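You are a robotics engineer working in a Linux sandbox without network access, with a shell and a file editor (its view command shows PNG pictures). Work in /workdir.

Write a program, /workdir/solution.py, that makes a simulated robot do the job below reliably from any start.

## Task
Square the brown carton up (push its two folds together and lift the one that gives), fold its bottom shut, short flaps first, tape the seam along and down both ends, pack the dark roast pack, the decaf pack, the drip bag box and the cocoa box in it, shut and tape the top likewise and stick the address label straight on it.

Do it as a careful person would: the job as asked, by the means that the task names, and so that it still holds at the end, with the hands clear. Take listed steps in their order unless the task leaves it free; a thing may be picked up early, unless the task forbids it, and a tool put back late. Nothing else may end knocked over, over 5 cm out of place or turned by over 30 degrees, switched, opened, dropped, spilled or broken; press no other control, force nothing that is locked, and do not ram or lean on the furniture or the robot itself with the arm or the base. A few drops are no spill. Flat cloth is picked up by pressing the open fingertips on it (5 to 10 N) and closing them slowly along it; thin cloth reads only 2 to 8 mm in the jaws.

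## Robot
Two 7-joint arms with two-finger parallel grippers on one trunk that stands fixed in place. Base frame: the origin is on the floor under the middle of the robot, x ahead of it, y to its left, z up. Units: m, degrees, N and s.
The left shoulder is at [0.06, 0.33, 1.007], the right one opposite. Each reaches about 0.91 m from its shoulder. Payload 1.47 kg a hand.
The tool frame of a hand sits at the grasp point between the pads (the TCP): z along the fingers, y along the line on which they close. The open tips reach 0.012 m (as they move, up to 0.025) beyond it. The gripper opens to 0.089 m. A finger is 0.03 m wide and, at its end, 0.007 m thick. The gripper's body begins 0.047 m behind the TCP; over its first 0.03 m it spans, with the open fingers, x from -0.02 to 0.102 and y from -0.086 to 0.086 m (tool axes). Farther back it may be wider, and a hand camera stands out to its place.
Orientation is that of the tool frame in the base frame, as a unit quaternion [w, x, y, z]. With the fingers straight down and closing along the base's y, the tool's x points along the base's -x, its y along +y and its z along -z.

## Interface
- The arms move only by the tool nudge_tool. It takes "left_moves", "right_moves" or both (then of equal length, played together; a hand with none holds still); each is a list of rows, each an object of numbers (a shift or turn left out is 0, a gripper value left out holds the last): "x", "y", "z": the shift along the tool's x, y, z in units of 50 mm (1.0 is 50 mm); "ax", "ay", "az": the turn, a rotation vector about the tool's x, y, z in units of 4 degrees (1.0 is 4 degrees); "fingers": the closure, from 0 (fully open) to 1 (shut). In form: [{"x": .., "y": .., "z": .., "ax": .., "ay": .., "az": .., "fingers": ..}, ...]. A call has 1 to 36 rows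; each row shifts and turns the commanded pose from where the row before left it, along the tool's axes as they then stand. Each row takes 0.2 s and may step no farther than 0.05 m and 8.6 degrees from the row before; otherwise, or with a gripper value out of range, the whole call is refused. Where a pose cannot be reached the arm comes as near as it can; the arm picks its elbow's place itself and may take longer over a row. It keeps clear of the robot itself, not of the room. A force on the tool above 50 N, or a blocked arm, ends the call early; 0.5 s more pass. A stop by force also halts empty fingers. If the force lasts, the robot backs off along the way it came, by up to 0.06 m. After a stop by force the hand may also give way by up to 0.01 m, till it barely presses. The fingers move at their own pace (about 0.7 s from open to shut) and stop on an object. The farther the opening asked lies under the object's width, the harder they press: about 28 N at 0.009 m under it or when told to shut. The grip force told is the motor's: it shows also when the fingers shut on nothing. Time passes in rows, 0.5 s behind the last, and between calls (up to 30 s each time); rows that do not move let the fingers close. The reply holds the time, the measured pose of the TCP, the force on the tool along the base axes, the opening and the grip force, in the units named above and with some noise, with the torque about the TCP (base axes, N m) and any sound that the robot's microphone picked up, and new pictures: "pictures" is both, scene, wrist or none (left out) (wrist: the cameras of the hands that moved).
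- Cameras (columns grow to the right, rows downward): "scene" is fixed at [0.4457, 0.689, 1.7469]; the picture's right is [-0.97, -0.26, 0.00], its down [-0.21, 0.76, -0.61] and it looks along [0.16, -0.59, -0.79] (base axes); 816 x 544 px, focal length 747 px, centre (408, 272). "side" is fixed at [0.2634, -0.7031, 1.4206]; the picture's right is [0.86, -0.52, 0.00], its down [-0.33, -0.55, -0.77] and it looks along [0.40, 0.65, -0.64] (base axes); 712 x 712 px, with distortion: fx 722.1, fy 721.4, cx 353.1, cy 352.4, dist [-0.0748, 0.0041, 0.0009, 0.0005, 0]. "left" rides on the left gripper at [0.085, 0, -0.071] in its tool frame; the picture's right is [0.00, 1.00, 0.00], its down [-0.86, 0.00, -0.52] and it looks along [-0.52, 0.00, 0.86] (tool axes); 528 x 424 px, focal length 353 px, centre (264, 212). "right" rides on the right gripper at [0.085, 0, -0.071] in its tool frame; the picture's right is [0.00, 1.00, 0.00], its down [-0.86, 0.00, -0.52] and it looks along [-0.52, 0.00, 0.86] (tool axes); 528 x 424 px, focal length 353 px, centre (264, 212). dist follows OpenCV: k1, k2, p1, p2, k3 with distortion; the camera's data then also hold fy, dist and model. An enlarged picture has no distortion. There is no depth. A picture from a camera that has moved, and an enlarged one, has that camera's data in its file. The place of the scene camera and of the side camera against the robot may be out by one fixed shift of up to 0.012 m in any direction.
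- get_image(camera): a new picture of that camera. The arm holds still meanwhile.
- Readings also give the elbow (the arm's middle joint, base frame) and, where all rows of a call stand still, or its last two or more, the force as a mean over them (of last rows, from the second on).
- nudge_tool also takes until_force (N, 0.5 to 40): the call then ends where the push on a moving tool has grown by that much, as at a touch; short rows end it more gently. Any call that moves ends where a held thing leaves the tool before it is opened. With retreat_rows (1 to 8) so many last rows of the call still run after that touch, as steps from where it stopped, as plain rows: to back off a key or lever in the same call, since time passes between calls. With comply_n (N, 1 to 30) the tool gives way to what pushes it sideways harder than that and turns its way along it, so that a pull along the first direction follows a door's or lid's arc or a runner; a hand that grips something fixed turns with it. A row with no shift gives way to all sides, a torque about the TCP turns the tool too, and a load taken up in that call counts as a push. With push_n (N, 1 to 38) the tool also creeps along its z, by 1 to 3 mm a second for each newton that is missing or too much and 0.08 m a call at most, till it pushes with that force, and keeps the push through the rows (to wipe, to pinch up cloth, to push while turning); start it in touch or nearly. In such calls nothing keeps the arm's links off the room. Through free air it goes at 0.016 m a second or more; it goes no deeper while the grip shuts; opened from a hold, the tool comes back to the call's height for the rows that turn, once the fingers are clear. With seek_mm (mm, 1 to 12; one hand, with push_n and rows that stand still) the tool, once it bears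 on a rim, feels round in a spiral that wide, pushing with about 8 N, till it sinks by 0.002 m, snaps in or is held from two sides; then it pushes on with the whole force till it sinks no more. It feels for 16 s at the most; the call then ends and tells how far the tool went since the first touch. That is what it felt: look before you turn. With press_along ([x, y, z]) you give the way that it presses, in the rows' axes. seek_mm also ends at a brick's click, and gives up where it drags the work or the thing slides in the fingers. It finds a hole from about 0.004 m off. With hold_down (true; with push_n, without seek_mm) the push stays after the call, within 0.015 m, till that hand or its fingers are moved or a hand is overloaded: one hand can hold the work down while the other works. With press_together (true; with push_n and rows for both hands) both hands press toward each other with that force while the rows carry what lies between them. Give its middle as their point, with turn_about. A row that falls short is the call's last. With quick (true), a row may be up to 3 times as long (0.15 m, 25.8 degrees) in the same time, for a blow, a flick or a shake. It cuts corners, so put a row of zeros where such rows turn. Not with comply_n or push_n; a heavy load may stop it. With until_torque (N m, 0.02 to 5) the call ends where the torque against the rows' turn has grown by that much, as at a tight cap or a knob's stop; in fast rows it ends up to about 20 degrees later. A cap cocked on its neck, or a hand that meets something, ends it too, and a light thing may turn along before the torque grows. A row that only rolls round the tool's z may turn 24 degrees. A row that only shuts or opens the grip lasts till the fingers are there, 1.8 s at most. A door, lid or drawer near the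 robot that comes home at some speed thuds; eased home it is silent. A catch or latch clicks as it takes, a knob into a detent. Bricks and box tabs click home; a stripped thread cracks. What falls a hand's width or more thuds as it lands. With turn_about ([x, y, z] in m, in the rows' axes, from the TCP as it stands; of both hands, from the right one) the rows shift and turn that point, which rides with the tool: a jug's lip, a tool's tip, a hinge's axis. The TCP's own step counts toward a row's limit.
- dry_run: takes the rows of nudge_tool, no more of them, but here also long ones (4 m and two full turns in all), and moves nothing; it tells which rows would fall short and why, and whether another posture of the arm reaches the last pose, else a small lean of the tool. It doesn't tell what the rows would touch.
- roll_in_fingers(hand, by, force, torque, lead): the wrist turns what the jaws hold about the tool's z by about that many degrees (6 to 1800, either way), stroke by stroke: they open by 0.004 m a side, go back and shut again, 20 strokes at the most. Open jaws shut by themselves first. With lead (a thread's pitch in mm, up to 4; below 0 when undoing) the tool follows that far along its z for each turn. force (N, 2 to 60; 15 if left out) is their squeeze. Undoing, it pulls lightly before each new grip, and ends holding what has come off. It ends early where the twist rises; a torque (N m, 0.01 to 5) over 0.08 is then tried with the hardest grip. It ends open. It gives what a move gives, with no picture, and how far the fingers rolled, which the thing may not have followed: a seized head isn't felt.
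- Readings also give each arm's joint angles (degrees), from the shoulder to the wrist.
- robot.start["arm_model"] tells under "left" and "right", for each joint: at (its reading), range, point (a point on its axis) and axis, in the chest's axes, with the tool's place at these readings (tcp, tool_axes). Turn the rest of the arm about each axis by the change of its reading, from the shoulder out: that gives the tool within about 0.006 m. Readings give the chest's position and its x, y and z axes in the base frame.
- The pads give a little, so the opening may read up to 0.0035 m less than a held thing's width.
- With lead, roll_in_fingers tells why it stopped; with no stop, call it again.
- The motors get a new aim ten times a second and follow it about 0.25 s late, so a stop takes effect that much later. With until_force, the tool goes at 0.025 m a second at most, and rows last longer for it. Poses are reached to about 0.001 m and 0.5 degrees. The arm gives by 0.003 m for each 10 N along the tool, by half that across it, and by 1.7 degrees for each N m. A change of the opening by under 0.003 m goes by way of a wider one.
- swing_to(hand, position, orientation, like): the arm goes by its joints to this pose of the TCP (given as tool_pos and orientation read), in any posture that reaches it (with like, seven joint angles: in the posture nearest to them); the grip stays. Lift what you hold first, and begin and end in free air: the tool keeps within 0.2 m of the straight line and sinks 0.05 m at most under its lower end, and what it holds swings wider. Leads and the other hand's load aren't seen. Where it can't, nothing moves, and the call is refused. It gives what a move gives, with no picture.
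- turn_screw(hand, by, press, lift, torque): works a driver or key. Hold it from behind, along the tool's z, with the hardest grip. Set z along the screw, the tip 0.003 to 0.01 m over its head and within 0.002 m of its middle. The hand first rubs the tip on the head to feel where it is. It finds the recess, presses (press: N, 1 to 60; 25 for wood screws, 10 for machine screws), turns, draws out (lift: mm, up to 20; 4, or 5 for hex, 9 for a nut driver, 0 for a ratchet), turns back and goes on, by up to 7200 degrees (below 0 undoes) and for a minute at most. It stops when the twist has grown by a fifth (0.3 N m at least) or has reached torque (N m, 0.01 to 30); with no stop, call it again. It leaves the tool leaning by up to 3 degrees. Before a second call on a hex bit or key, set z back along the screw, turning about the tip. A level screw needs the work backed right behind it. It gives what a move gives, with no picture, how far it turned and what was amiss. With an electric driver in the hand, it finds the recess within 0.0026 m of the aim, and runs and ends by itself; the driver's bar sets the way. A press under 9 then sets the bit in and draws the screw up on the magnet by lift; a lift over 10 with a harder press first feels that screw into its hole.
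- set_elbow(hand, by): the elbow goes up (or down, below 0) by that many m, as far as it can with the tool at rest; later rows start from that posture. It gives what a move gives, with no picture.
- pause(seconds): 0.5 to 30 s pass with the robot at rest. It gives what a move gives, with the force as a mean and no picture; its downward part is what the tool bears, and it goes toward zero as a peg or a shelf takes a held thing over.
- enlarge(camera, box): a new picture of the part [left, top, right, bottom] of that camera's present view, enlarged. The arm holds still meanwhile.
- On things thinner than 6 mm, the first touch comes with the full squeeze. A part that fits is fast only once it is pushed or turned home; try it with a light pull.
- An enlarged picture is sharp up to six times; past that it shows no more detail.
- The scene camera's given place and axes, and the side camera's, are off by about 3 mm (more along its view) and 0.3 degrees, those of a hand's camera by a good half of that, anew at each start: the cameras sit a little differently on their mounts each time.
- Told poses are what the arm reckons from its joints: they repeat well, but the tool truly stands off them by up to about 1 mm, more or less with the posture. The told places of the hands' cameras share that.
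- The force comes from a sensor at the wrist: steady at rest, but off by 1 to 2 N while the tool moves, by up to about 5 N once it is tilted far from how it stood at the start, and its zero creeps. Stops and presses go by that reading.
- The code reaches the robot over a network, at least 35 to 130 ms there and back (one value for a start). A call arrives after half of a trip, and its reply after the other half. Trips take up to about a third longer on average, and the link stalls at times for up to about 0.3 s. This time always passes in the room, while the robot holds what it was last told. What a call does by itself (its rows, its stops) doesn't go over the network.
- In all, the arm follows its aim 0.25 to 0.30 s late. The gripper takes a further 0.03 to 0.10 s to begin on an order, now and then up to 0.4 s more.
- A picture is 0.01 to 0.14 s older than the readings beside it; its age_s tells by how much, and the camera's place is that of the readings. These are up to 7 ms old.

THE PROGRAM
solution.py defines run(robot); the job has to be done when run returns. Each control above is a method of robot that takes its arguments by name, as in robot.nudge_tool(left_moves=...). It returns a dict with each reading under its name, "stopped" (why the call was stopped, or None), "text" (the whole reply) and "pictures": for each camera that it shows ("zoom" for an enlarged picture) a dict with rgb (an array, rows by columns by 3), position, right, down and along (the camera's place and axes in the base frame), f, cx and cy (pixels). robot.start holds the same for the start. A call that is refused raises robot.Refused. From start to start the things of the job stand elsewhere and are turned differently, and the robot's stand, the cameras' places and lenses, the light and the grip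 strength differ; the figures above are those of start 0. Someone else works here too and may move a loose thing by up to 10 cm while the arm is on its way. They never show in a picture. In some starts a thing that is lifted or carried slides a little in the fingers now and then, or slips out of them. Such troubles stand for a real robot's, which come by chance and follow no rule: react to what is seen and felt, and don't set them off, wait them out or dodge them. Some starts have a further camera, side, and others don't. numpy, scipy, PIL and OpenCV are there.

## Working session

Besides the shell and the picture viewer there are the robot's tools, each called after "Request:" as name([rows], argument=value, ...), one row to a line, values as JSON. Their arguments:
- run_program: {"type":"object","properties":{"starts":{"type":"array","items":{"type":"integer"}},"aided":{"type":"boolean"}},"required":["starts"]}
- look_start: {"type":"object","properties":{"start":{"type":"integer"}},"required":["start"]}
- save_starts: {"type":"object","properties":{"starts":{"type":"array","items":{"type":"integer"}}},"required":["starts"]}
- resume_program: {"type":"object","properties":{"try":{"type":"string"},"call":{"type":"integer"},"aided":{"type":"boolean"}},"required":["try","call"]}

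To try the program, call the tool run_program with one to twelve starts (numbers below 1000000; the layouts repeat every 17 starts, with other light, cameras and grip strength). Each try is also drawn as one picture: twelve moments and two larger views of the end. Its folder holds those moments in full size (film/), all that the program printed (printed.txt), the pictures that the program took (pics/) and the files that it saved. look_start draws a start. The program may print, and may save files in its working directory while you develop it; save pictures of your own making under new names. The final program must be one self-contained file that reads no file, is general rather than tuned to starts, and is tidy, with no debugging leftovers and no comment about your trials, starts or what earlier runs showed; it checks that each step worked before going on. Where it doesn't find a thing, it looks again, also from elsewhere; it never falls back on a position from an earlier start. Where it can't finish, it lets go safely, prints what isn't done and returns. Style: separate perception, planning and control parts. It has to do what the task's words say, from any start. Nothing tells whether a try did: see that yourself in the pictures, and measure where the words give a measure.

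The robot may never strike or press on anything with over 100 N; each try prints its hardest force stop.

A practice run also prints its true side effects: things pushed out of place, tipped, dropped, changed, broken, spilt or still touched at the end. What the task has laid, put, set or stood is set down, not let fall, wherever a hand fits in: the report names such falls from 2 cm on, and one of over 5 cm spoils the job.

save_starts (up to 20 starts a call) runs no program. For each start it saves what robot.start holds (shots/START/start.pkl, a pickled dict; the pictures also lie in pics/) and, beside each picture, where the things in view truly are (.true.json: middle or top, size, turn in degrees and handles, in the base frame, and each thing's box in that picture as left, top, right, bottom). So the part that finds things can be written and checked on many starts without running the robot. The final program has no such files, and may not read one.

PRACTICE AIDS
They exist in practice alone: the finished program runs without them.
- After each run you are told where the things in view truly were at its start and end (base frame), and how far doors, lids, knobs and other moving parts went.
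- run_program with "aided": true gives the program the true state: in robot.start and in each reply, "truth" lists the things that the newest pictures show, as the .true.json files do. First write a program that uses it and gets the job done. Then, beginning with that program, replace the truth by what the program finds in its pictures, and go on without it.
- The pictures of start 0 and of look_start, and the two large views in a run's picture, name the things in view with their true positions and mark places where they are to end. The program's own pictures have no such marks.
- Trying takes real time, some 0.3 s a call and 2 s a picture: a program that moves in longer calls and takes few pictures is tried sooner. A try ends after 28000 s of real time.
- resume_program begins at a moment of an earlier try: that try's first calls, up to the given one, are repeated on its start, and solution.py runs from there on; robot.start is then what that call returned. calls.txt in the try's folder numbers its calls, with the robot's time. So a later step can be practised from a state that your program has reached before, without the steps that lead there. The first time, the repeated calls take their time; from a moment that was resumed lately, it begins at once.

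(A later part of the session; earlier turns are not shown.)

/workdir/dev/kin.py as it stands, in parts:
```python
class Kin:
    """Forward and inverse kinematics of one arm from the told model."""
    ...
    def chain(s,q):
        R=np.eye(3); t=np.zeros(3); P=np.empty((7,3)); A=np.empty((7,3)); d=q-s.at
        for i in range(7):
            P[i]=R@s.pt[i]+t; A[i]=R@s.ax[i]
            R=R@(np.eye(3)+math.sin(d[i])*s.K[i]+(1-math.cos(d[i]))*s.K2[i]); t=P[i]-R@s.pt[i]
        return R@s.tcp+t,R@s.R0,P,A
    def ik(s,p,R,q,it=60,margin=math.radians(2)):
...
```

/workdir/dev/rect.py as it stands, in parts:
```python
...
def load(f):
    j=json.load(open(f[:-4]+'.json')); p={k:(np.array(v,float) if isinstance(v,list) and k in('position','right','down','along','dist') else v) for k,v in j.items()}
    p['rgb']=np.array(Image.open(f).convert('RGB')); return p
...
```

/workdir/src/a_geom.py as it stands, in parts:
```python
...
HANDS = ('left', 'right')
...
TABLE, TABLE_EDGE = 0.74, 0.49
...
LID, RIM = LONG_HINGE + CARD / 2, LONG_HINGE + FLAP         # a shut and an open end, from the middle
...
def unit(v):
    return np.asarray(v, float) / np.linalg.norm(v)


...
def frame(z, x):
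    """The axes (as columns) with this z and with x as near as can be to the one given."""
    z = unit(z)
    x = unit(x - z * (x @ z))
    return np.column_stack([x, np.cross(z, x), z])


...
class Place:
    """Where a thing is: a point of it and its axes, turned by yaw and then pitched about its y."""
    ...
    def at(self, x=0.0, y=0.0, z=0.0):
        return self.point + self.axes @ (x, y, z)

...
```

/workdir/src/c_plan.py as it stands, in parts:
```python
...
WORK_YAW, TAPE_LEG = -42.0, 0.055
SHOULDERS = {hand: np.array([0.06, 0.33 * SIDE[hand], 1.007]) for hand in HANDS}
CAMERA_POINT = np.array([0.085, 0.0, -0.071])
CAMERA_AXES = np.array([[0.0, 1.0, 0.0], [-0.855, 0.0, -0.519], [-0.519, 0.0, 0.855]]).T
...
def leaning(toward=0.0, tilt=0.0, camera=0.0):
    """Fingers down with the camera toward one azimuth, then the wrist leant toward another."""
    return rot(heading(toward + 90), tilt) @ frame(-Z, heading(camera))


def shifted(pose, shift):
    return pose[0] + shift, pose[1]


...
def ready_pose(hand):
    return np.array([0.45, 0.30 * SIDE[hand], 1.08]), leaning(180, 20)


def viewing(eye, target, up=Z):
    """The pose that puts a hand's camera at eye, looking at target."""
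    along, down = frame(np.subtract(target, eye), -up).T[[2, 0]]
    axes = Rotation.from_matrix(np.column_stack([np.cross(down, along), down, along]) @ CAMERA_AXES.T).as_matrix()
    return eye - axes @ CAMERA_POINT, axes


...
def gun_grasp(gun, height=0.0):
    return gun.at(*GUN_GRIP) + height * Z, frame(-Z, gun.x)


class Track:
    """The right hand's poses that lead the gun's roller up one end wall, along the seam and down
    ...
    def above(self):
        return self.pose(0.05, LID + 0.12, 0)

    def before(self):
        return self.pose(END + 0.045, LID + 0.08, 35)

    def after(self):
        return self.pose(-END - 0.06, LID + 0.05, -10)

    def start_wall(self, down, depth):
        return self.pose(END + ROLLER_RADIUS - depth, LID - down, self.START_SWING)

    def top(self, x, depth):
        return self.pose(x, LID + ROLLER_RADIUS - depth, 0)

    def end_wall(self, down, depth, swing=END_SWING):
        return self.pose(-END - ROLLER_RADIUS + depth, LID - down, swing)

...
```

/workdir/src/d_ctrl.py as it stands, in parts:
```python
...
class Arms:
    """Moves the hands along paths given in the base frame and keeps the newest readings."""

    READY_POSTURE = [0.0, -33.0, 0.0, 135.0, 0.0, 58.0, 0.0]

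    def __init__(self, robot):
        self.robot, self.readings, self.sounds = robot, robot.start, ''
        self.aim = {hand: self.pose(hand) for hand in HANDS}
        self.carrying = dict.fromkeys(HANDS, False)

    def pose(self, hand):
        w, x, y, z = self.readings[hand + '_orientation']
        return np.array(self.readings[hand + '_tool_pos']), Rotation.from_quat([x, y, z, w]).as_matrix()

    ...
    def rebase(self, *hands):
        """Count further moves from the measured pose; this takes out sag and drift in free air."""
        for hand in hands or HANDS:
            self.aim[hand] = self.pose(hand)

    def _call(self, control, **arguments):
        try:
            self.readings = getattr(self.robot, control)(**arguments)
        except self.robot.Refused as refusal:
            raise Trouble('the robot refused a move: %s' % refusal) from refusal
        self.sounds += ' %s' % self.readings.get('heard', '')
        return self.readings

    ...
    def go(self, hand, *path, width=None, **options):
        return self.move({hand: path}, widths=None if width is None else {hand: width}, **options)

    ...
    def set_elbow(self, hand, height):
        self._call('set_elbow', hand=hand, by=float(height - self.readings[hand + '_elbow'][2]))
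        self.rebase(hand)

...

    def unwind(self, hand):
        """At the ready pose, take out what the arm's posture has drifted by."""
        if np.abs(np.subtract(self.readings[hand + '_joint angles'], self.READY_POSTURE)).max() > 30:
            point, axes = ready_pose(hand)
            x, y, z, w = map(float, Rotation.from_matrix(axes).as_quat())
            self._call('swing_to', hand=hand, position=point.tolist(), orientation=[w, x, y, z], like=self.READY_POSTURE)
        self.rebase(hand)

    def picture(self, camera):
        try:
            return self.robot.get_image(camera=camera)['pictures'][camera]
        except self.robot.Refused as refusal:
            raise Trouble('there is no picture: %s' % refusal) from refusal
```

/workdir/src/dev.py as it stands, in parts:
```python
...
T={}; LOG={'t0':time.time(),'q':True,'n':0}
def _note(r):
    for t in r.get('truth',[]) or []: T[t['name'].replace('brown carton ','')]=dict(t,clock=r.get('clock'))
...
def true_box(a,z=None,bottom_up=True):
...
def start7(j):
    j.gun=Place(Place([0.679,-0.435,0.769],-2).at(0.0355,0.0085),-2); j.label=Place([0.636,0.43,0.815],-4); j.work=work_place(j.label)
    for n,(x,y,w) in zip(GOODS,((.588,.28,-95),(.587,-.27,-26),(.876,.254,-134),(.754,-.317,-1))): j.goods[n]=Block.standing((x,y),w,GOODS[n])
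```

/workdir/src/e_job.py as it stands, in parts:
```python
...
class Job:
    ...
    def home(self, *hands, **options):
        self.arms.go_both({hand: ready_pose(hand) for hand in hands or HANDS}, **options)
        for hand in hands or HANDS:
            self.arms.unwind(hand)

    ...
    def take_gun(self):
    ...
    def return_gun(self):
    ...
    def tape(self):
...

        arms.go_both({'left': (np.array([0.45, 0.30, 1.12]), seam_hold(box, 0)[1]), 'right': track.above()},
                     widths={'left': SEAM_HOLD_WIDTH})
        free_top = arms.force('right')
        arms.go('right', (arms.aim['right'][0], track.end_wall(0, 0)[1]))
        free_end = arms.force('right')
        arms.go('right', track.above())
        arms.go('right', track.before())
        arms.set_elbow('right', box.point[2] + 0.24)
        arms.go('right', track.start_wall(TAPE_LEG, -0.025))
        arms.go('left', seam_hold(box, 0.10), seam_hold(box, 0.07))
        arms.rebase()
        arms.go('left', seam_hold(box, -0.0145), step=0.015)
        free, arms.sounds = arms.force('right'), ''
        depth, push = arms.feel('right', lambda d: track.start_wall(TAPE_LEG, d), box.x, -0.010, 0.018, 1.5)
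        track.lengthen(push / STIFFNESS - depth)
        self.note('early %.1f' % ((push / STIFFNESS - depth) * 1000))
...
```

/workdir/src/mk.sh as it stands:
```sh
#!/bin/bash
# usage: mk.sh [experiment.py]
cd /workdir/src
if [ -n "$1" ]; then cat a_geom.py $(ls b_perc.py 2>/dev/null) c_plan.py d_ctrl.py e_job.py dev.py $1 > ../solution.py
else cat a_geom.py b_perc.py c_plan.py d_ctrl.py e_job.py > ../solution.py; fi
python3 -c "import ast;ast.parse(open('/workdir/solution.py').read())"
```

View /workdir/runs/049_start7/film.png

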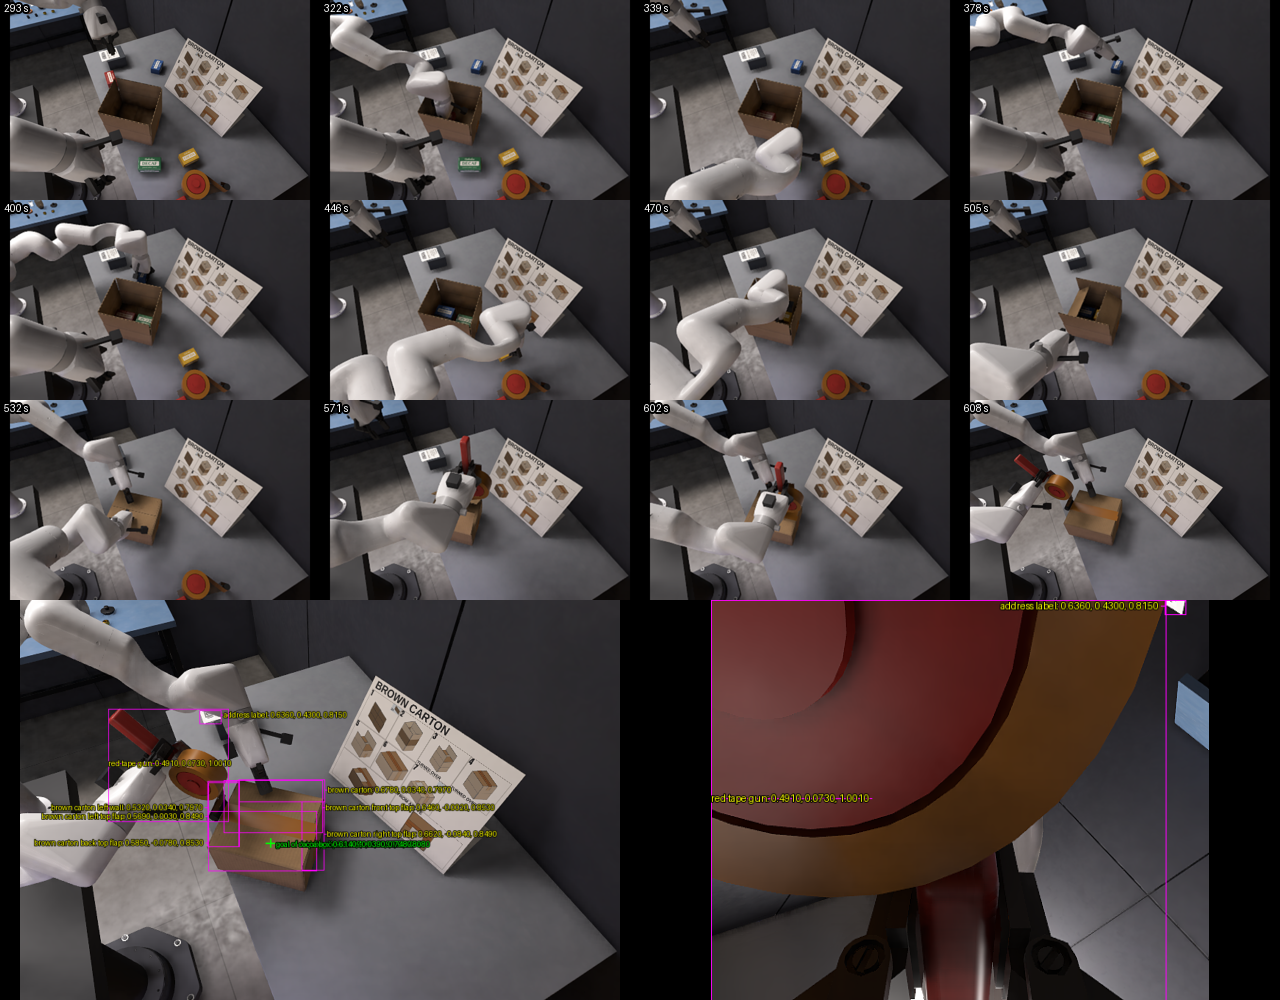

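```bash
cd /workdir; grep -v '^      [C#]' runs/045_start7/printed.txt | grep ' r\[' | cut -c1-170; sed -n 60,120p dev/kin.py; cat /tmp/k.py 2>/dev/null | head -50
```

```text
2 t151.8/4 r[635 -450 835] F[-0.1 0.3 -0.4] w55 q[-24 31 14 98 -9 52 -4] 
3 t152.9/6 r[634 -451 776] F[0.0 0.4 0.3] w55 q[-23 37 13 99 -11 45 -3] 
4 t154.2/8 r[633 -451 776] F[0.3 0.6 0.0] w22 q[-23 37 13 100 -11 45 -3] 
5 t156.9/12 r[583 -450 976] F[-0.1 0.4 -4.3] w22 q[-26 13 15 100 -4 68 -8] 
6 t161.2/21 r[441 -272 1200] F[0.8 -0.7 -4.0] w22 q[-38 -6 6 121 77 119 62] 
8 t168.5/35 r[440 -121 1200] F[1.3 -3.1 -3.3] w22 q[-30 -18 20 130 90 102 66] 
9 t169.5/36 r[439 -170 1201] F[0.9 -0.5 -3.4] w22 q[-33 -15 15 129 86 108 65] 
10 t173.3/43 l[450 249 1121] F[-0.2 0.0 -0.6] w66 q[2 -31 0 127 18 66 -48] | r[672 -103 1257] F[0.6 -0.2 -4.6] w22 q[-25 -0 40 104 113 33 64] 
11 t175.3/46 r[818 -253 1164] F[1.0 -0.1 -4.8] w22 q[-28 32 34 80 92 40 98] 
12 t177.2/50 r[818 -254 1165] F[1.0 -0.4 -4.7] w22 q[-52 64 88 86 27 10 124] 
13 t179.2/53 r[846 -281 954] F[0.6 -0.2 -4.9] w22 q[-49 86 83 81 32 14 124] 
16 t185.6/67 r[836 -270 954] F[0.9 -0.2 -4.7] w22 q[-50 87 84 85 33 11 122] 
17 t186.4/69 r[833 -268 954] F[0.7 -0.2 -4.7] w22 q[-51 87 85 86 34 11 122] 
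18 t187.2/71 r[830 -266 954] F[0.9 -0.1 -4.7] w22 q[-51 87 85 87 34 10 121] 
19 t188.0/73 r[829 -264 953] F[1.2 -0.2 -4.6] w22 q[-51 87 85 87 34 10 121] 
20 t188.8/76 r[828 -264 955] F[3.3 -2.9 -4.5] w22 q[-52 88 86 88 34 9 120] 
21 t189.6/77 r[828 -264 955] F[4.3 -3.9 -4.0] w22 q[-52 88 86 88 34 8 120] !! rip
22 t190.9/81 r[827 -264 976] F[3.8 -4.0 -5.2] w22 q[-52 85 86 89 35 8 121] !! rip
23 t192.1/84 r[827 -264 1001] F[4.7 -4.6 -4.8] w22 q[-52 82 86 89 36 8 123] !! rip
24 t194.6/92 r[737 -170 1139] F[0.9 0.0 -4.5] w22 q[-56 71 98 111 19 -11 102] 
25 t196.6/97 r[695 -126 1148] F[1.4 -0.6 2.3] w22 q[-56 69 100 119 16 -21 98] !! rip
26 t197.4/100 r[690 -121 1148] F[1.5 -0.8 4.0] w22 q[-55 69 100 120 16 -22 98] !! rip
31 t205.6/117 r[652 -82 1148] F[1.6 -1.1 5.3] w22 q[-53 68 102 126 17 -31 99] !! rip
32 t207.6/122 r[607 -35 1148] F[1.3 -0.6 2.7] w22 q[-47 65 103 130 19 -41 100] !! rip
33 t209.3/126 r[567 6 1148] F[1.7 -1.0 4.4] w22 q[-41 63 103 133 20 -50 102] !! rip
34 t212.2/132 r[429 150 1062] F[-0.2 1.2 -4.5] w22 q[4 44 69 131 18 -76 74] 
35 t213.6/134 r[418 162 1035] F[-1.2 1.9 -4.1] w22 q[11 46 63 130 16 -79 68] 
36 t214.4/136 r[418 161 1026] F[-1.6 2.6 -4.1] w22 q[11 47 62 130 15 -80 68] !! rip
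37 t215.4/138 r[419 160 1015] F[-2.6 3.7 -4.1] w22 q[12 49 61 130 13 -81 69] !! rip
38 t216.4/140 r[419 160 999] F[-2.4 3.5 -4.0] w22 q[13 51 59 130 11 -83 69] 
39 t217.4/143 r[419 160 980] F[-2.5 3.1 -3.9] w22 q[14 54 57 129 9 -84 69] 
40 t218.6/146 r[447 131 1025] F[-0.5 1.1 -4.8] w22 q[1 50 67 133 9 -78 82] 
41 t219.4/149 r[457 120 1038] F[-1.4 2.5 -3.8] w22 q[-4 50 71 134 9 -76 87] 
42 t220.2/151 r[463 114 1047] F[-4.0 4.7 -2.2] w22 q[-7 50 74 135 10 -74 90] 
43 t221.1/153 r[470 106 1054] F[-4.5 4.3 -0.1] w22 q[-10 51 76 136 9 -73 92] 
44 t221.9/155 r[477 99 1060] F[-6.6 7.1 2.4] w22 q[-14 52 78 136 8 -72 95] 
45 t222.7/156 r[487 89 1070] F[-7.3 8.6 6.2] w23 q[-18 53 81 137 8 -69 98] 
46 t224.3/160 r[495 81 1190] F[1.1 0.3 -4.3] w22 q[-29 47 104 130 30 -57 101] !! snap
49 t231.8/178 r[819 -254 1165] F[1.1 0.3 -4.2] w22 q[-51 59 84 84 42 13 114] 
50 t233.8/183 r[819 -255 1166] F[1.4 0.2 -4.3] w22 q[-20 30 22 80 99 45 98] !! row 1
52 t239.8/195 r[583 -449 975] F[0.3 0.3 -4.2] w22 q[-24 13 13 99 -3 68 -9] 
53 t241.6/199 r[633 -452 916] F[0.1 0.3 -4.0] w22 q[-22 25 12 93 -6 63 -6] 
54 t244.6/205 r[632 -452 777] F[0.4 0.7 -0.2] w22 q[-21 36 10 101 -8 43 -5] 
55 t246.6/208 r[633 -451 775] F[0.3 0.4 0.0] w55 q[-20 37 10 99 -8 45 -4] 
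56 t248.3/211 r[583 -451 926] F[0.1 0.1 0.7] w55 q[-23 15 11 105 -3 60 -8] 
57 t250.5/214 r[449 -299 1081] F[0.4 0.7 0.1] w55 q[-16 -35 17 135 11 59 -5] 
62 t259.5/226 r[628 -273 984] F[1.0 -0.2 0.1] w55 q[13 28 -37 116 103 100 -137] 
64 t262.7/231 r[450 -301 1080] F[0.6 0.4 0.2] w55 q[-12 -34 13 135 9 59 -3] 
import pickle
for f in ('a_geom','c_plan'): exec(open(f'/workdir/src/{f}.py').read())
Rot=Rotation
exec(open('/workdir/dev/kin.py').read())
S=pickle.load(open('/workdir/shots/7/start.pkl','rb'))
K={h:Kin(S['arm_model'][h],np.array(S['chest position'])) for h in HANDS}
def chk(n,h,P):
    P=P if isinstance(P,list) else [P]
    s=[stretch(h,p) for p in P]; q=K[h].best(*P[int(np.argmax(s))])
    print(n,h,'max stretch %.3f'%max(s),'first',np.round(P[0][0],3),None if q is None else np.round(q).astype(int))
if __name__=='__main__':
    tube=Place([0.65,-0.0097,0.8535],0,-90); up=Place(WORK_POINT+RIM*Z,WORK_YAW); lo=Place(WORK_POINT+LID*Z,WORK_YAW)
    for h in HANDS:
        chk('stand',h,[clamp_poses(p,0,(0.03,-0.01))[h] for p in stand_up_path(tube)])
        chk('flip',h,[clamp_poses(p,0,(0.0,-0.02))[h] for p in turn_over_path(up)])
        chk('high',h,shifted(clamp_poses(up,0.07,(0.03,-0.01))[h],0.12*Z))
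        chk('long',h,[long_flap_pose(up,h,a,0,-0.03*(h=='left')) for a in (0,45,90)])
    for e in (-1,1): chk('short','right',[short_flap_pose(up,e,0,0.035),short_flap_pose(up,e,45,0.05)])
    chk('hold','left',[short_flaps_hold(up,z) for z in (0.125,0.08,0.04,0)])
    chk('seam','left',seam_hold(up,0.1)); chk('flank','left',flank_hold(up,0.03))
    r=(GUN_ROLLER-GUN_GRIP)*(1,-1,-1)
    for b in (up,lo):
        for a in ((END+.032,LID-.055,64),(END+.045,LID+.08,35),(0.05,LID+.12,0),(-END-.012,LID-.07,-82)): chk(a,'right',roller_pose(b,*a,r))
```

```bash
cd /workdir; cat > dev/k.py <<'E'
import pickle
for f in ('a_geom','c_plan'): exec(open(f'/workdir/src/{f}.py').read())
Rot=Rotation
exec(open('/workdir/dev/kin.py').read())
np.set_printoptions(precision=3,suppress=True,linewidth=200)
S=pickle.load(open('/workdir/shots/7/start.pkl','rb'))
K={h:Kin(S['arm_model'][h],np.array(S['chest position'])) for h in HANDS}
def near(h,pose,like):
    k=K[h]; like=np.radians(like); q,e=k.ik(*pose,like,200)
    for _ in range(60):
        pp,RR,P,A=k.chain(q); J=np.vstack([np.cross(A,pp-P).T,0.3*A.T]); n=np.linalg.svd(J)[2][-1]
        q,e=k.ik(*pose,q-n*np.clip(n@(q-like)*0.5,-.2,.2))
    return np.degrees(q),e
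def follow(h,q,path,show=True):
    k=K[h]; q=np.radians(q); p0,R0=k.chain(q)[:2]; out=[]
    for p,R in path:
        w=Rot.from_matrix(R0.T@R).as_rotvec(); n=int(max(np.linalg.norm(p-p0)/0.01,np.linalg.norm(w)/0.04))+1; worst=0
        for t in np.linspace(0,1,n+1)[1:]:
            q,e=k.ik(p0+t*(p-p0),R0@Rot.from_rotvec(t*w).as_matrix(),q); worst=max(worst,e)
        p0,R0=p,R; out.append(np.degrees(q))
        if show: print(np.round(p,3),np.round(np.degrees(q)).astype(int),'el',k.chain(q)[2][3],'ERR %.3f'%worst if worst>1e-3 else '')
    return out
def swing(h,q0,q1):
    for t in np.linspace(0,1,7):
        p,R=K[h].chain(np.radians(np.add(q0,t*np.subtract(q1,q0))))[:2]; print('  sw',p,'z',R[:,2],'x',R[:,0])
E
cat > /tmp/t.py <<'E'
exec(open('/workdir/dev/k.py').read())
for z,y in ((TABLE+RIM,-0.04),(TABLE+LID,-0.04),(TABLE+LID,-0.08),(TABLE+RIM,-0.08)):
    box=Place((0.612,y,z),WORK_YAW); t=Track(box)
    hi=(np.array([0.66,-0.16,1.25]),t.above()[1])
    q,e=near('right',hi,[-55,55,95,105,15,-10,100]); print('box',z,y,q,e)
    if y==-0.04 and z>0.85: swing('right',[-10,-14,-5,129,83,103,65],q)
    follow('right',q,[t.before(),t.start_wall(0.055,0),t.start_wall(0,0),t.top(0.08,0),t.top(-0.1,0),t.end_wall(0.006,0,-56),t.end_wall(0.075,0),t.end_wall(0.075,0,-32),t.after(),hi])
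E
python3 /tmp/t.py
```

```text
box 0.891 -0.04 [-70.35   55.477 108.899 117.64   20.884  -4.915 107.94 ] 1.248687082397349e-06
  sw [ 0.441 -0.171  1.198] z [0.002 1.    0.008] x [-0.011  0.008 -1.   ]
  sw [ 0.487 -0.145  1.054] z [ 0.003  0.953 -0.303] x [-0.295 -0.289 -0.911]
  sw [ 0.506 -0.13   0.949] z [-0.044  0.861 -0.506] x [-0.424 -0.475 -0.771]
  sw [ 0.528 -0.104  0.904] z [-0.024  0.801 -0.598] x [-0.432 -0.548 -0.716]
  sw [ 0.572 -0.075  0.936] z [ 0.124  0.809 -0.575] x [-0.371 -0.5   -0.783]
  sw [ 0.63  -0.076  1.056] z [ 0.389  0.836 -0.387] x [-0.243 -0.311 -0.919]
  sw [ 0.66 -0.16  1.25] z [0.669 0.743 0.   ] x [ 0.  0. -1.]
[ 0.826 -0.239  1.163] [-48  64  85  81  28  16 124] el [ 0.276 -0.492  1.132] 
[ 0.836 -0.248  0.952] [-48  85  82  82  34  16 123] el [ 0.295 -0.512  1.026] 
[ 0.836 -0.248  1.007] [-48  79  82  83  35  16 129] el [ 0.291 -0.51   1.058] 
[ 0.693 -0.119  1.147] [-56  69 100 118  17 -15  96] el [ 0.253 -0.527  1.119] 
[0.559 0.001 1.147] [-45  65 105 135  20 -44 101] el [ 0.28  -0.479  1.141] 
[0.414 0.131 1.074] [ -7  44  78 138  15 -73  75] el [ 0.275 -0.303  1.212] 
[0.391 0.152 0.963] [ 14  56  57 134   4 -87  64] el [ 0.302 -0.226  1.147] 
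[0.463 0.088 1.049] [-19  55  81 141   4 -70  93] el [ 0.308 -0.36   1.169] 
[0.48  0.072 1.188] [-35  49 108 134  28 -54 101] el [ 0.262 -0.411  1.21 ] 
[ 0.66 -0.16  1.25] [-71  54 110 116  35  -4  96] el [ 0.181 -0.527  1.194] 
box 0.79775 -0.04 [-70.35   55.477 108.899 117.64   20.884  -4.915 107.94 ] 1.248687082397349e-06
[ 0.826 -0.239  1.069] [-50  76  87  86  25  12 114] el [ 0.284 -0.513  1.077] 
[ 0.836 -0.248  0.859] [-46  96  80  78  30  19 117] el [ 0.299 -0.504  0.97 ] 
[ 0.836 -0.248  0.914] [-47  90  81  81  31  17 121] el [ 0.297 -0.511  1.001] 
[ 0.693 -0.119  1.054] [-55  84  95 122  11 -20  86] el [ 0.269 -0.539  1.041] 
[0.559 0.001 1.054] [-41  86  97 139  10 -51  88] el [ 0.315 -0.481  1.036] 
[0.414 0.131 0.981] [ -3  71  74 137  -1 -84  59] el [ 0.344 -0.293  1.089] 
[0.391 0.152 0.87 ] [ 12  80  56 126 -12 -91  51] el [ 0.338 -0.227  1.03 ] 
[0.463 0.088 0.956] [-16  80  74 139 -10 -75  77] el [ 0.353 -0.361  1.046] 
[0.48  0.072 1.095] [-26  74 100 140  15 -67  87] el [ 0.334 -0.403  1.099] 
[ 0.66 -0.16  1.25] [-71  52 111 114  47  -3  86] el [ 0.178 -0.522  1.202] 
box 0.79775 -0.08 [-70.35   55.477 108.899 117.64   20.884  -4.915 107.94 ] 1.248687082397349e-06
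[ 0.826 -0.279  1.069] [-53  75  86  85  25  17 115] el [ 0.273 -0.525  1.079] 
[ 0.836 -0.288  0.859] [-49  94  78  76  29  24 119] el [ 0.291 -0.515  0.976] 
[ 0.836 -0.288  0.914] [-50  88  79  79  31  22 123] el [ 0.288 -0.522  1.006] 
[ 0.693 -0.159  1.054] [-61  84  95 124  12 -15  86] el [ 0.245 -0.56   1.042] 
[ 0.559 -0.039  1.054] [-50  86  98 144  11 -47  88] el [ 0.289 -0.519  1.035] 
[0.414 0.091 0.981] [-11  71  75 144  -3 -84  58] el [ 0.347 -0.332  1.088] 
[0.391 0.112 0.87 ] [  5  80  56 134 -16 -92  49] el [ 0.349 -0.262  1.028] 
[0.463 0.048 0.956] [-24  80  74 146 -13 -74  76] el [ 0.346 -0.404  1.045] 
[0.48  0.032 1.095] [-35  73 102 146  16 -64  88] el [ 0.317 -0.446  1.103] 
[ 0.66 -0.16  1.25] [-71  53 111 115  42  -3  90] el [ 0.179 -0.524  1.199] 
box 0.891 -0.08 [-70.35   55.477 108.899 117.64   20.884  -4.915 107.94 ] 1.248687082397349e-06
[ 0.826 -0.279  1.163] [-51  64  85  79  27  21 125] el [ 0.267 -0.505  1.13 ] 
[ 0.836 -0.288  0.952] [-51  84  80  81  33  21 126] el [ 0.285 -0.523  1.03 ] 
[ 0.836 -0.288  1.007] [-51  78  80  81  34  21 131] el [ 0.282 -0.521  1.061] 
[ 0.693 -0.159  1.147] [-62  70 101 119  17 -11  95] el [ 0.231 -0.547  1.116] 
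[ 0.559 -0.039  1.147] [-54  67 108 140  20 -40 100] el [ 0.255 -0.514  1.137] 
[0.414 0.091 1.074] [-17  43  84 146  13 -73  77] el [ 0.269 -0.339  1.219] 
[0.391 0.112 0.963] [  7  55  58 141   1 -89  64] el [ 0.309 -0.256  1.153] 
[0.463 0.048 1.049] [-28  54  83 148   1 -69  94] el [ 0.297 -0.399  1.174] 
[0.48  0.032 1.188] [-47  50 114 141  27 -50 104] el [ 0.239 -0.45   1.212] 
[ 0.66 -0.16  1.25] [-71  54 110 117  31  -4  99] el [ 0.182 -0.529  1.192] 
```

```bash
cd /workdir; cat > /tmp/t.py <<'E'
exec(open('/workdir/dev/k.py').read())
def swivel(q):
    P=K['right'].chain(np.radians(q))[2]; s,e,w=P[0],P[3],P[5]; a=unit(w-s); up=unit(Z-a*(a@Z)); side=np.cross(a,up); return math.degrees(math.atan2((e-s)@side,(e-s)@up))
print('045',swivel([-28,32,34,80,92,40,98]),'049',swivel([-8,38,5,80,107,56,90]))
for like in ([0,-33,0,135,0,58,0],[-45,-42,38,133,30,65,-20],[-70,-55,55,133,45,75,-30]):
  q,e=near('right',ready_pose('right'),like); print('ready',q,swivel(q),K['right'].chain(np.radians(q))[2][3])
  if like[0]==-45: swing('right',[1,-33,3,135,0,58,4],q)
  for g in ((0.679,-0.435,-2),(0.75,-0.6,11),(0.70,-0.5,-13)):
    gun=Place(Place([g[0],g[1],0.769],g[2]).at(0.0355,0.0085),g[2])
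    box=Place((0.612,-0.04,TABLE+LID),WORK_YAW); t=Track(box); up=np.array([0.44,-0.27,1.2]),frame(Y,-Z)
    o=follow('right',q,[shifted(gun_grasp(gun,0.15),-0.05*X),gun_grasp(gun),shifted(gun_grasp(gun,0.2),-0.05*gun.x),(np.array([0.5,-0.38,1.08]),leaning(-90,30)),up,shifted(up,0.15*Y),t.above(),t.before()],False)
    print('  gun',np.round(o[1]),'al',np.round(o[5]),'bef',np.round(o[-1]),'%.0f %.0f'%(swivel(o[-2]),swivel(o[-1])))
E
python3 /tmp/t.py
```

```text
045 18.423782412755266 049 3.1343918531341743
ready [  0.98  -33.087   3.388 135.018   0.514  58.07    3.958] -2.8708252596843993 [-0.056 -0.329  1.281]
  gun [ -7.  36.  -6. 100.   5.  44. -13.] al [ -7. -16.   0. 131.  87.  96.  65.] bef [-10.  37.   7.  81. 107.  56.  90.] 1 4
  gun [-20.  67. -12.  44.  12.  69. -40.] al [ -7. -16.   0. 131.  87.  96.  65.] bef [-10.  37.   7.  81. 107.  56.  90.] 1 4
  gun [-11.  42.  -7.  90.   7.  49.  -8.] al [ -9. -16.   2. 131.  88.  97.  65.] bef [-11.  37.   8.  81. 106.  55.  90.] 1 5
ready [-44.305 -43.289  35.8   133.34   30.781  65.712 -20.823] -37.52342425100859 [-0.04  -0.189  1.25 ]
  sw [ 0.451 -0.304  1.08 ] z [ 0.342 -0.006 -0.94 ] x [ 0.94  -0.002  0.342]
  sw [ 0.446 -0.305  1.088] z [ 0.349  0.001 -0.937] x [ 0.937 -0.007  0.349]
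  sw [ 0.443 -0.304  1.093] z [ 0.355  0.004 -0.935] x [ 0.935 -0.009  0.355]
  sw [ 0.441 -0.303  1.095] z [ 0.357  0.005 -0.934] x [ 0.934 -0.008  0.357]
  sw [ 0.442 -0.301  1.094] z [ 0.356  0.004 -0.934] x [ 0.934 -0.006  0.356]
  sw [ 0.445 -0.3    1.089] z [ 0.351  0.002 -0.936] x [ 0.936 -0.003  0.351]
  sw [ 0.45 -0.3   1.08] z [ 0.342  0.    -0.94 ] x [0.94  0.    0.342]
  gun [-43.  44.  38.  98. -33.  50.  11.] al [-70. -29.  50. 131. 101. 120.  67.] bef [-147.  -53.  120.   85.  140.   82.  105.] -36 -44
  gun [-35.  70.  28.  43. -28.  72. -26.] al [-63. -26.  46. 131.  99. 116.  66.] bef [-149.  -51.  124.   85.  137.   81.  103.] -22 -41
  gun [-44.  48.  36.  88. -33.  54.  15.] al [-71. -30.  51. 131. 102. 121.  67.] bef [-147.  -53.  119.   85.  141.   83.  105.] -38 -45
ready [-65.122 -56.352  44.66  131.277  46.981  77.825 -33.861] -60.627311608801875 [-0.    -0.112  1.201]
  gun [-147.  -55.  123.   96.   53.   60.  -40.] al [-82. -39.  57. 132. 109. 130.  70.] bef [-144.  -58.  113.   86.  145.   85.  108.] -54 -52
  gun [-173.  -92.   83.   54.   96.   92.  -60.] al [-90. -47.  59. 133. 117. 138.  74.] bef [-142.  -61.  109.   86.  149.   87.  111.] -63 -57
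  gun [-157.  -59.  124.   86.   53.   64.  -32.] al [-135.   24.  137.  131.   77.   79.   67.] bef [-160.  -43.  142.   83.  127.   73.   97.] -3 -25
```

```bash
cd /workdir; sed -i 's/for like in .*/for like in ([30,-38,-25,134,-18,62,18],[50,-46,-38,133,-33,68,25]):/; s/like\[0\]==-45/like[0]==30/' /tmp/t.py; python3 /tmp/t.py
```

```text
045 18.423782412755266 049 3.1343918531341743
ready [ 32.364 -35.713 -20.677 134.389 -18.855  60.79   19.831] 18.544124741779406 [-0.041 -0.416  1.274]
  sw [ 0.451 -0.304  1.08 ] z [ 0.342 -0.006 -0.94 ] x [ 0.94  -0.002  0.342]
  sw [ 0.449 -0.303  1.083] z [ 0.346 -0.006 -0.938] x [ 0.938 -0.001  0.346]
  sw [ 0.448 -0.302  1.085] z [ 0.348 -0.005 -0.938] x [ 0.938 -0.     0.348]
  sw [ 0.447 -0.302  1.086] z [ 0.349 -0.003 -0.937] x [ 0.937 -0.     0.349]
  sw [ 0.447 -0.301  1.085] z [ 0.348 -0.002 -0.938] x [ 0.938 -0.     0.348]
  sw [ 0.448 -0.301  1.083] z [ 0.346 -0.001 -0.938] x [ 0.938 -0.     0.346]
  sw [ 0.45 -0.3   1.08] z [ 0.342 -0.    -0.94 ] x [0.94  0.    0.342]
  gun [ 17.  42. -34.  98.  30.  49. -28.] al [ 28. -19. -29. 131.  82.  86.  66.] bef [ 12.  39. -25.  83. 120.  68.  94.] -2 -16
  gun [-11.  72. -37.  43.  36.  73. -47.] al [ 26. -19. -27. 131.  82.  87.  66.] bef [ 11.  39. -23.  82. 119.  67.  94.] -1 -15
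  gun [ 10.  48. -35.  88.  32.  54. -22.] al [ 25. -19. -27. 131.  82.  87.  66.] bef [ 10.  39. -23.  82. 119.  67.  94.] -1 -14
ready [ 52.189 -41.895 -33.932 133.215 -32.112  66.438  30.665] 34.72639637458677 [-0.017 -0.477  1.254]
  gun [ 130.  -48. -133.   97.  -42.   54.   16.] al [ 46. -24. -44. 131.  77.  79.  67.] bef [ 21.  43. -39.  83. 127.  73.  98.] -3 -26
  gun [ 139.  -75. -132.   42.  -47.   76.  -22.] al [ 51. -26. -47. 131.  75.  76.  68.] bef [ 23.  44. -43.  84. 129.  75.  99.] -4 -29
  gun [ 129.  -53. -134.   87.  -42.   58.   20.] al [ 48. -25. -45. 131.  76.  78.  68.] bef [ 22.  43. -41.  83. 128.  74.  98.] -4 -27
```

```bash
cd /workdir/src; python3 - <<'E'
p=open('d_ctrl.py').read()
a=p.index("    def unwind(self"); b=p.index("    def picture(self")
p=p[:a]+'''    def take_posture(self, hand, angles, slack):
        """Where the joints are off these angles by more than slack, bring them nearer; the hand,
        which must be in free air, ends where it is."""
        if np.abs(np.subtract(self.readings[hand + '_joint angles'], angles)).max() > slack:
            point, axes = self.aim[hand]
            x, y, z, w = map(float, Rotation.from_matrix(axes).as_quat())
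            self._call('swing_to', hand=hand, position=point.tolist(), orientation=[w, x, y, z], like=angles)
        self.rebase(hand)

'''+p[b:]
p=p.replace('''    READY_POSTURE = [0.0, -33.0, 0.0, 135.0, 0.0, 58.0, 0.0]

''','')
open('d_ctrl.py','w').write(p)
p=open('c_plan.py').read()
p=p.replace('''CAMERA_POINT =''','''READY_POSTURE = [0.0, -33.0, 0.0, 135.0, 0.0, 58.0, 0.0]        # joint angles of either arm
ELBOW_OUT_POSTURE = [-35.0, 40.0, 45.0, 80.0, 80.0, 35.0, 100.0]   # of the right arm, before taping
CAMERA_POINT =''',1)
open('c_plan.py','w').write(p)
p=open('e_job.py').read()
p=p.replace("self.arms.unwind(hand)","self.arms.take_posture(hand, READY_POSTURE, 25)")
p=p.replace("        arms.set_elbow('right', box.point[2] + 0.24)","        arms.take_posture('right', ELBOW_OUT_POSTURE, 0)\n        arms.set_elbow('right', box.point[2] + 0.24)")
open('e_job.py','w').write(p)
E
cat > x7.py <<'E'
def run(robot):
    _note(robot.start); j=Job(robot); a=j.arms; start7(j)
    try:
        j.box=true_box(a,TABLE+LID)
        j.take_gun(); j.tape(); j.return_gun(); box=j.box
        a.go('left',viewing(box.at(-0.27,0.05,0.25),box.at(-0.11,0,0.0))); a.picture('left'); j.home('left')
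        a.go('right',viewing(box.at(0.20,-0.22,0.25),box.at(0.11,0,0.0))); a.picture('right'); j.home('right')
    except Trouble as e: print('TROUBLE',e); a.picture('scene')
E
./mk.sh x7.py; sed -n '256,261p' ../runs/049_start7/calls.txt; cat > /tmp/t.py <<'E'
exec(open('/workdir/dev/k.py').read())
for z in (TABLE+LID,TABLE+RIM):
  t=Track(Place((0.612,-0.04,z),WORK_YAW)); q0,_=near('right',t.before(),[-10,37,7,81,107,56,90]); q,e=near('right',t.before(),ELBOW_OUT_POSTURE); print(q0,q); swing('right',q0,q)
E
python3 /tmp/t.py
```

```text
256 537.3 s nudge_tool
257 539.5 s swing_to
258 541.1 s swing_to
259 541.2 s get_image
260 544.6 s nudge_tool
261 546.2 s nudge_tool
[ -9.945  37.39    6.864  81.297 106.871  55.756  89.872] [-35.517  46.542  47.887  80.693  85.585  37.613  87.822]
  sw [ 0.826 -0.239  1.069] z [ 0.669  0.743 -0.   ] x [-0.426  0.384 -0.819]
  sw [ 0.826 -0.235  1.054] z [ 0.664  0.747 -0.02 ] x [-0.449  0.378 -0.81 ]
  sw [ 0.826 -0.232  1.045] z [ 0.66   0.751 -0.031] x [-0.463  0.374 -0.804]
  sw [ 0.825 -0.23   1.042] z [ 0.658  0.752 -0.035] x [-0.468  0.372 -0.801]
  sw [ 0.825 -0.231  1.045] z [ 0.658  0.752 -0.031] x [-0.464  0.373 -0.803]
  sw [ 0.826 -0.233  1.054] z [ 0.662  0.749 -0.019] x [-0.45   0.377 -0.809]
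  sw [ 0.826 -0.239  1.069] z [ 0.669  0.743 -0.   ] x [-0.426  0.384 -0.819]
[ -8.437  32.482   5.495  75.905 101.209  53.132 101.971] [-33.71   39.945  46.751  75.854  80.042  37.342 101.781]
  sw [ 0.826 -0.239  1.163] z [0.669 0.743 0.   ] x [-0.426  0.384 -0.819]
  sw [ 0.828 -0.236  1.149] z [ 0.666  0.746 -0.018] x [-0.446  0.378 -0.811]
  sw [ 0.828 -0.234  1.141] z [ 0.663  0.748 -0.028] x [-0.458  0.375 -0.806]
  sw [ 0.828 -0.232  1.138] z [ 0.661  0.75  -0.032] x [-0.463  0.374 -0.804]
  sw [ 0.828 -0.233  1.141] z [ 0.661  0.75  -0.028] x [-0.459  0.374 -0.806]
  sw [ 0.827 -0.235  1.149] z [ 0.664  0.748 -0.017] x [-0.447  0.378 -0.811]
  sw [ 0.826 -0.239  1.163] z [ 0.669  0.743 -0.   ] x [-0.426  0.384 -0.819]
```

Request:
resume_program(try="049_start7", call=258, aided=true)

```text
start 7: the program ran to its end; ended at 656 s after 63 calls; force stops 0; side effects: none; picture: runs/050_start7/film.png
truly, at the start (base frame, m): brown carton middle [0.655, 0.1, 0.742], turned -90.0 degrees; dark roast pack middle [0.588, 0.28, 0.762], turned -95.0 degrees; brown carton inside top [0.605, 0.099, 0.838], turned -90.0 degrees; decaf pack middle [0.587, -0.27, 0.762], turned -26.0 degrees; drip bag box middle [0.876, 0.254, 0.76], turned -134.0 degrees; cocoa box middle [0.754, -0.317, 0.761], turned -1.0 degrees; address label middle [0.636, 0.43, 0.815], turned -94.0 degrees; brown carton back bottom flap middle [0.551, -0.091, 0.752], turned to 0.0 degrees (shut 90.0, open 0.0); brown carton right bottom flap middle [0.555, -0.106, 0.745], turned to -0.0 degrees (shut 90.0, open 0.0); brown carton back wall middle [0.655, -0.09, 0.752], turned to 178.0 degrees (shut 90.0, open 0.0); brown carton right wall middle [0.655, -0.106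, 0.745], turned to 2.0 degrees (shut 90.0, open 0.0); brown carton front bottom flap middle [0.551, 0.099, 0.742], turned to 0.0 degrees (shut 90.0, open 0.0); brown carton left bottom flap middle [0.555, 0.114, 0.749], turned to 0.0 degrees (shut 90.0, open 0.0); brown carton left wall middle [0.654, 0.115, 0.749], turned to 2.0 degrees (shut 90.0, open 0.0); brown carton back top flap middle [0.759, -0.09, 0.752], turned to 0.0 degrees (shut 90.0, open 0.0); brown carton right top flap middle [0.755, -0.105, 0.745], turned to -0.0 degrees (shut 90.0, open 0.0)
truly, at the end (base frame, m): brown carton middle [0.682, 0.033, 0.797], turned -39.0 degrees; dark roast pack middle [0.58, -0.008, 0.769], turned -39.0 degrees; decaf pack middle [0.668, -0.078, 0.769], turned 141.0 degrees; drip bag box middle [0.586, -0.012, 0.811], turned -39.0 degrees; cocoa box middle [0.658, -0.071, 0.812], turned 141.0 degrees; address label middle [0.636, 0.43, 0.815], turned -94.0 degrees; brown carton back top flap middle [0.595, -0.084, 0.853], turned to 90.1 degrees (shut 90.0, open 0.0); brown carton back wall middle [0.564, -0.121, 0.797], turned to 91.7 degrees (shut 90.0, open 0.0); brown carton right top flap middle [0.672, -0.085, 0.849], turned to 89.9 degrees (shut 90.0, open 0.0); label feeder middle [0.664, 0.429, 0.777], turned -94.0 degrees; brown carton left top flap middle [0.574, -0.003, 0.849], turned to 89.9 degrees (shut 90.0, open 0.0); brown carton left wall middle [0.536, 0.026, 0.797], turned to 88.3 degrees (shut 90.0, open 0.0); brown carton front top flap middle [0.652, -0.005, 0.853], turned to 90.1 degrees (shut 90.0, open 0.0); brown carton right wall middle [0.71, -0.114, 0.797], turned to 88.3 degrees (shut 90.0, open 0.0); brown carton back bottom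 flap middle [0.595, -0.084, 0.742], turned to 90.0 degrees (shut 90.0, open 0.0); red tape gun middle [0.689, -0.435, 0.769], turned -2.0 degrees
truly, parts that move: brown carton back bottom flap turns from 90 (shut) to 0 (open) degrees: 0 at the start, 0 to 90 on the way, 90 at the end; brown carton right bottom flap turns from 90 (shut) to 0 (open) degrees: -0 at the start, -0 to 89.8 on the way, 89.8 at the end; brown carton back wall turns from 90 (shut) to 0 (open) degrees: 178 at the start, 91.7 to 178 on the way, 91.7 at the end; brown carton right wall turns from 90 (shut) to 0 (open) degrees: 2 at the start, 2 to 88.3 on the way, 88.3 at the end; brown carton front bottom flap turns from 90 (shut) to 0 (open) degrees: 0 at the start, 0 to 90.1 on the way, 90 at the end; brown carton left bottom flap turns from 90 (shut) to 0 (open) degrees: 0 at the start, 0 to 89.8 on the way, 89.8 at the end; brown carton left wall turns from 90 (shut) to 0 (open) degrees: 2 at the start, 2 to 88.3 on the way, 88.3 at the end; brown carton back top flap turns from 90 (shut) to 0 (open) degrees: 0 at the start, -0.8 to 90.3 on the way, 90.1 at the end
.01 -0.30 0.90] el [0.31 -0.21 1.11]
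40 t610.0/550 r[394 152 889] F[-3.4 3.2 -4.0] w23 q[19 67 47 128 -5 -91 65] !! snap, rip
      # push 5.7 drag 0.3 depth 7.5 dev [0.9 5.5 0.3] [0.0 -0.3 0.2] tq [-0.03 -0.22 0.80] el [0.32 -0.20 1.09]
41 t611.2/553 r[395 152 866] F[-3.2 3.0 -4.2] w23 q[20 70 45 125 -7 -92 66] !! rip
      # push 5.4 drag 0.1 depth 7.6 dev [1.2 5.6 0.6] [0.0 -0.3 0.2] tq [-0.04 -0.25 0.83] el [0.32 -0.20 1.07]
42 t612.6/556 r[429 120 924] F[0.1 0.6 -4.6] w24 q[5 65 55 134 -8 -86 81] 
43 t613.8/559 r[439 112 939] F[-3.2 3.3 -2.5] w23 q[-0 64 58 136 -9 -83 86] 
44 t614.6/561 r[444 106 948] F[-6.2 5.6 -0.7] w23 q[-3 63 60 137 -9 -81 90] 
       C[679 33 797] y-41 t90 kb=90 kt=90 fb=90 ft=90 lb=90 lt=90 rb=90 rt=90 rw=88
45 t615.4/563 r[451 100 956] F[-8.6 7.4 1.6] w23 q[-6 64 62 138 -10 -80 93] 
       C[680 33 797] y-41 t90 kb=90 kt=90 fb=90 ft=90 lb=90 lt=90 rb=90 rt=90 rw=88
46 t616.2/565 r[461 92 963] F[-8.6 7.1 3.3] w23 q[-10 63 64 138 -11 -77 96] 
       C[683 32 797] y-39 t90 kb=90 kt=90 fb=90 ft=90 lb=90 lt=90 rb=90 rt=90 rw=88
47 t617.8/570 r[481 72 1097] F[0.9 -0.5 -4.7] w22 q[-28 55 92 141 10 -63 108] !! snap
48 t619.4/573 l[640 51 906] F[-0.4 0.3 -0.5] w0 q[3 32 14 94 47 54 -15] 
       C[682 33 797] y-39 t90 kb=90 kt=90 fb=90 ft=90 lb=90 lt=90 rb=90 rt=90 rw=88
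49 t621.9/578 l[450 300 1080] F[-0.1 0.5 -0.2] w0 q[-4 -33 7 135 4 58 1] 
50 t625.1/585 r[832 -242 1077] F[1.7 -0.7 -5.2] w22 q[-49 79 89 85 14 12 122] 
51 t627.7/589 r[832 -242 1078] F[0.9 -0.8 -4.5] w22 q[-4 38 -1 80 110 59 91] !! row 1
52 t633.7/601 r[584 -450 975] F[0.3 0.1 -4.3] w22 q[-2 13 -12 99 3 69 -13] 
53 t634.8/602 r[634 -451 915] F[0.2 0.0 -3.8] w22 q[-0 25 -14 93 7 63 -14] 
54 t637.9/608 r[634 -451 776] F[0.5 0.0 0.3] w22 q[-2 36 -11 100 10 43 -17] 
55 t640.0/611 r[633 -451 776] F[0.5 -0.2 0.1] w55 q[-2 36 -11 101 10 43 -17] 
56 t641.6/613 r[583 -451 924] F[0.5 0.0 -0.3] w55 q[-0 15 -14 105 4 60 -14] 
57 t643.6/616 r[449 -301 1080] F[0.4 0.2 -0.3] w55 q[7 -33 -2 135 -3 58 6] 
58 t646.2/619 l[462 153 940] F[-0.6 0.8 -0.3] w0 q[87 -60 -76 162 30 -8 -94] 
59 pic left C[682 33 797] y-39 t90 kb=90 kt=90 fb=90 ft=90 lb=90 lt=90 rb=90 rt=90 rw=88
60 t649.6/623 l[450 299 1080] F[-0.4 0.5 -0.2] w0 q[-7 -34 10 135 5 58 1] 
61 t653.2/628 r[631 -295 948] F[0.8 -1.0 0.5] w55 q[102 -57 -106 114 31 42 -111] 
62 pic right C[682 33 797] y-39 t90 kb=90 kt=90 fb=90 ft=90 lb=90 lt=90 rb=90 rt=90 rw=88
63 t656.2/632 r[450 -300 1080] F[0.7 -0.1 -0.3] w55 q[4 -33 1 135 -2 58 6]
```

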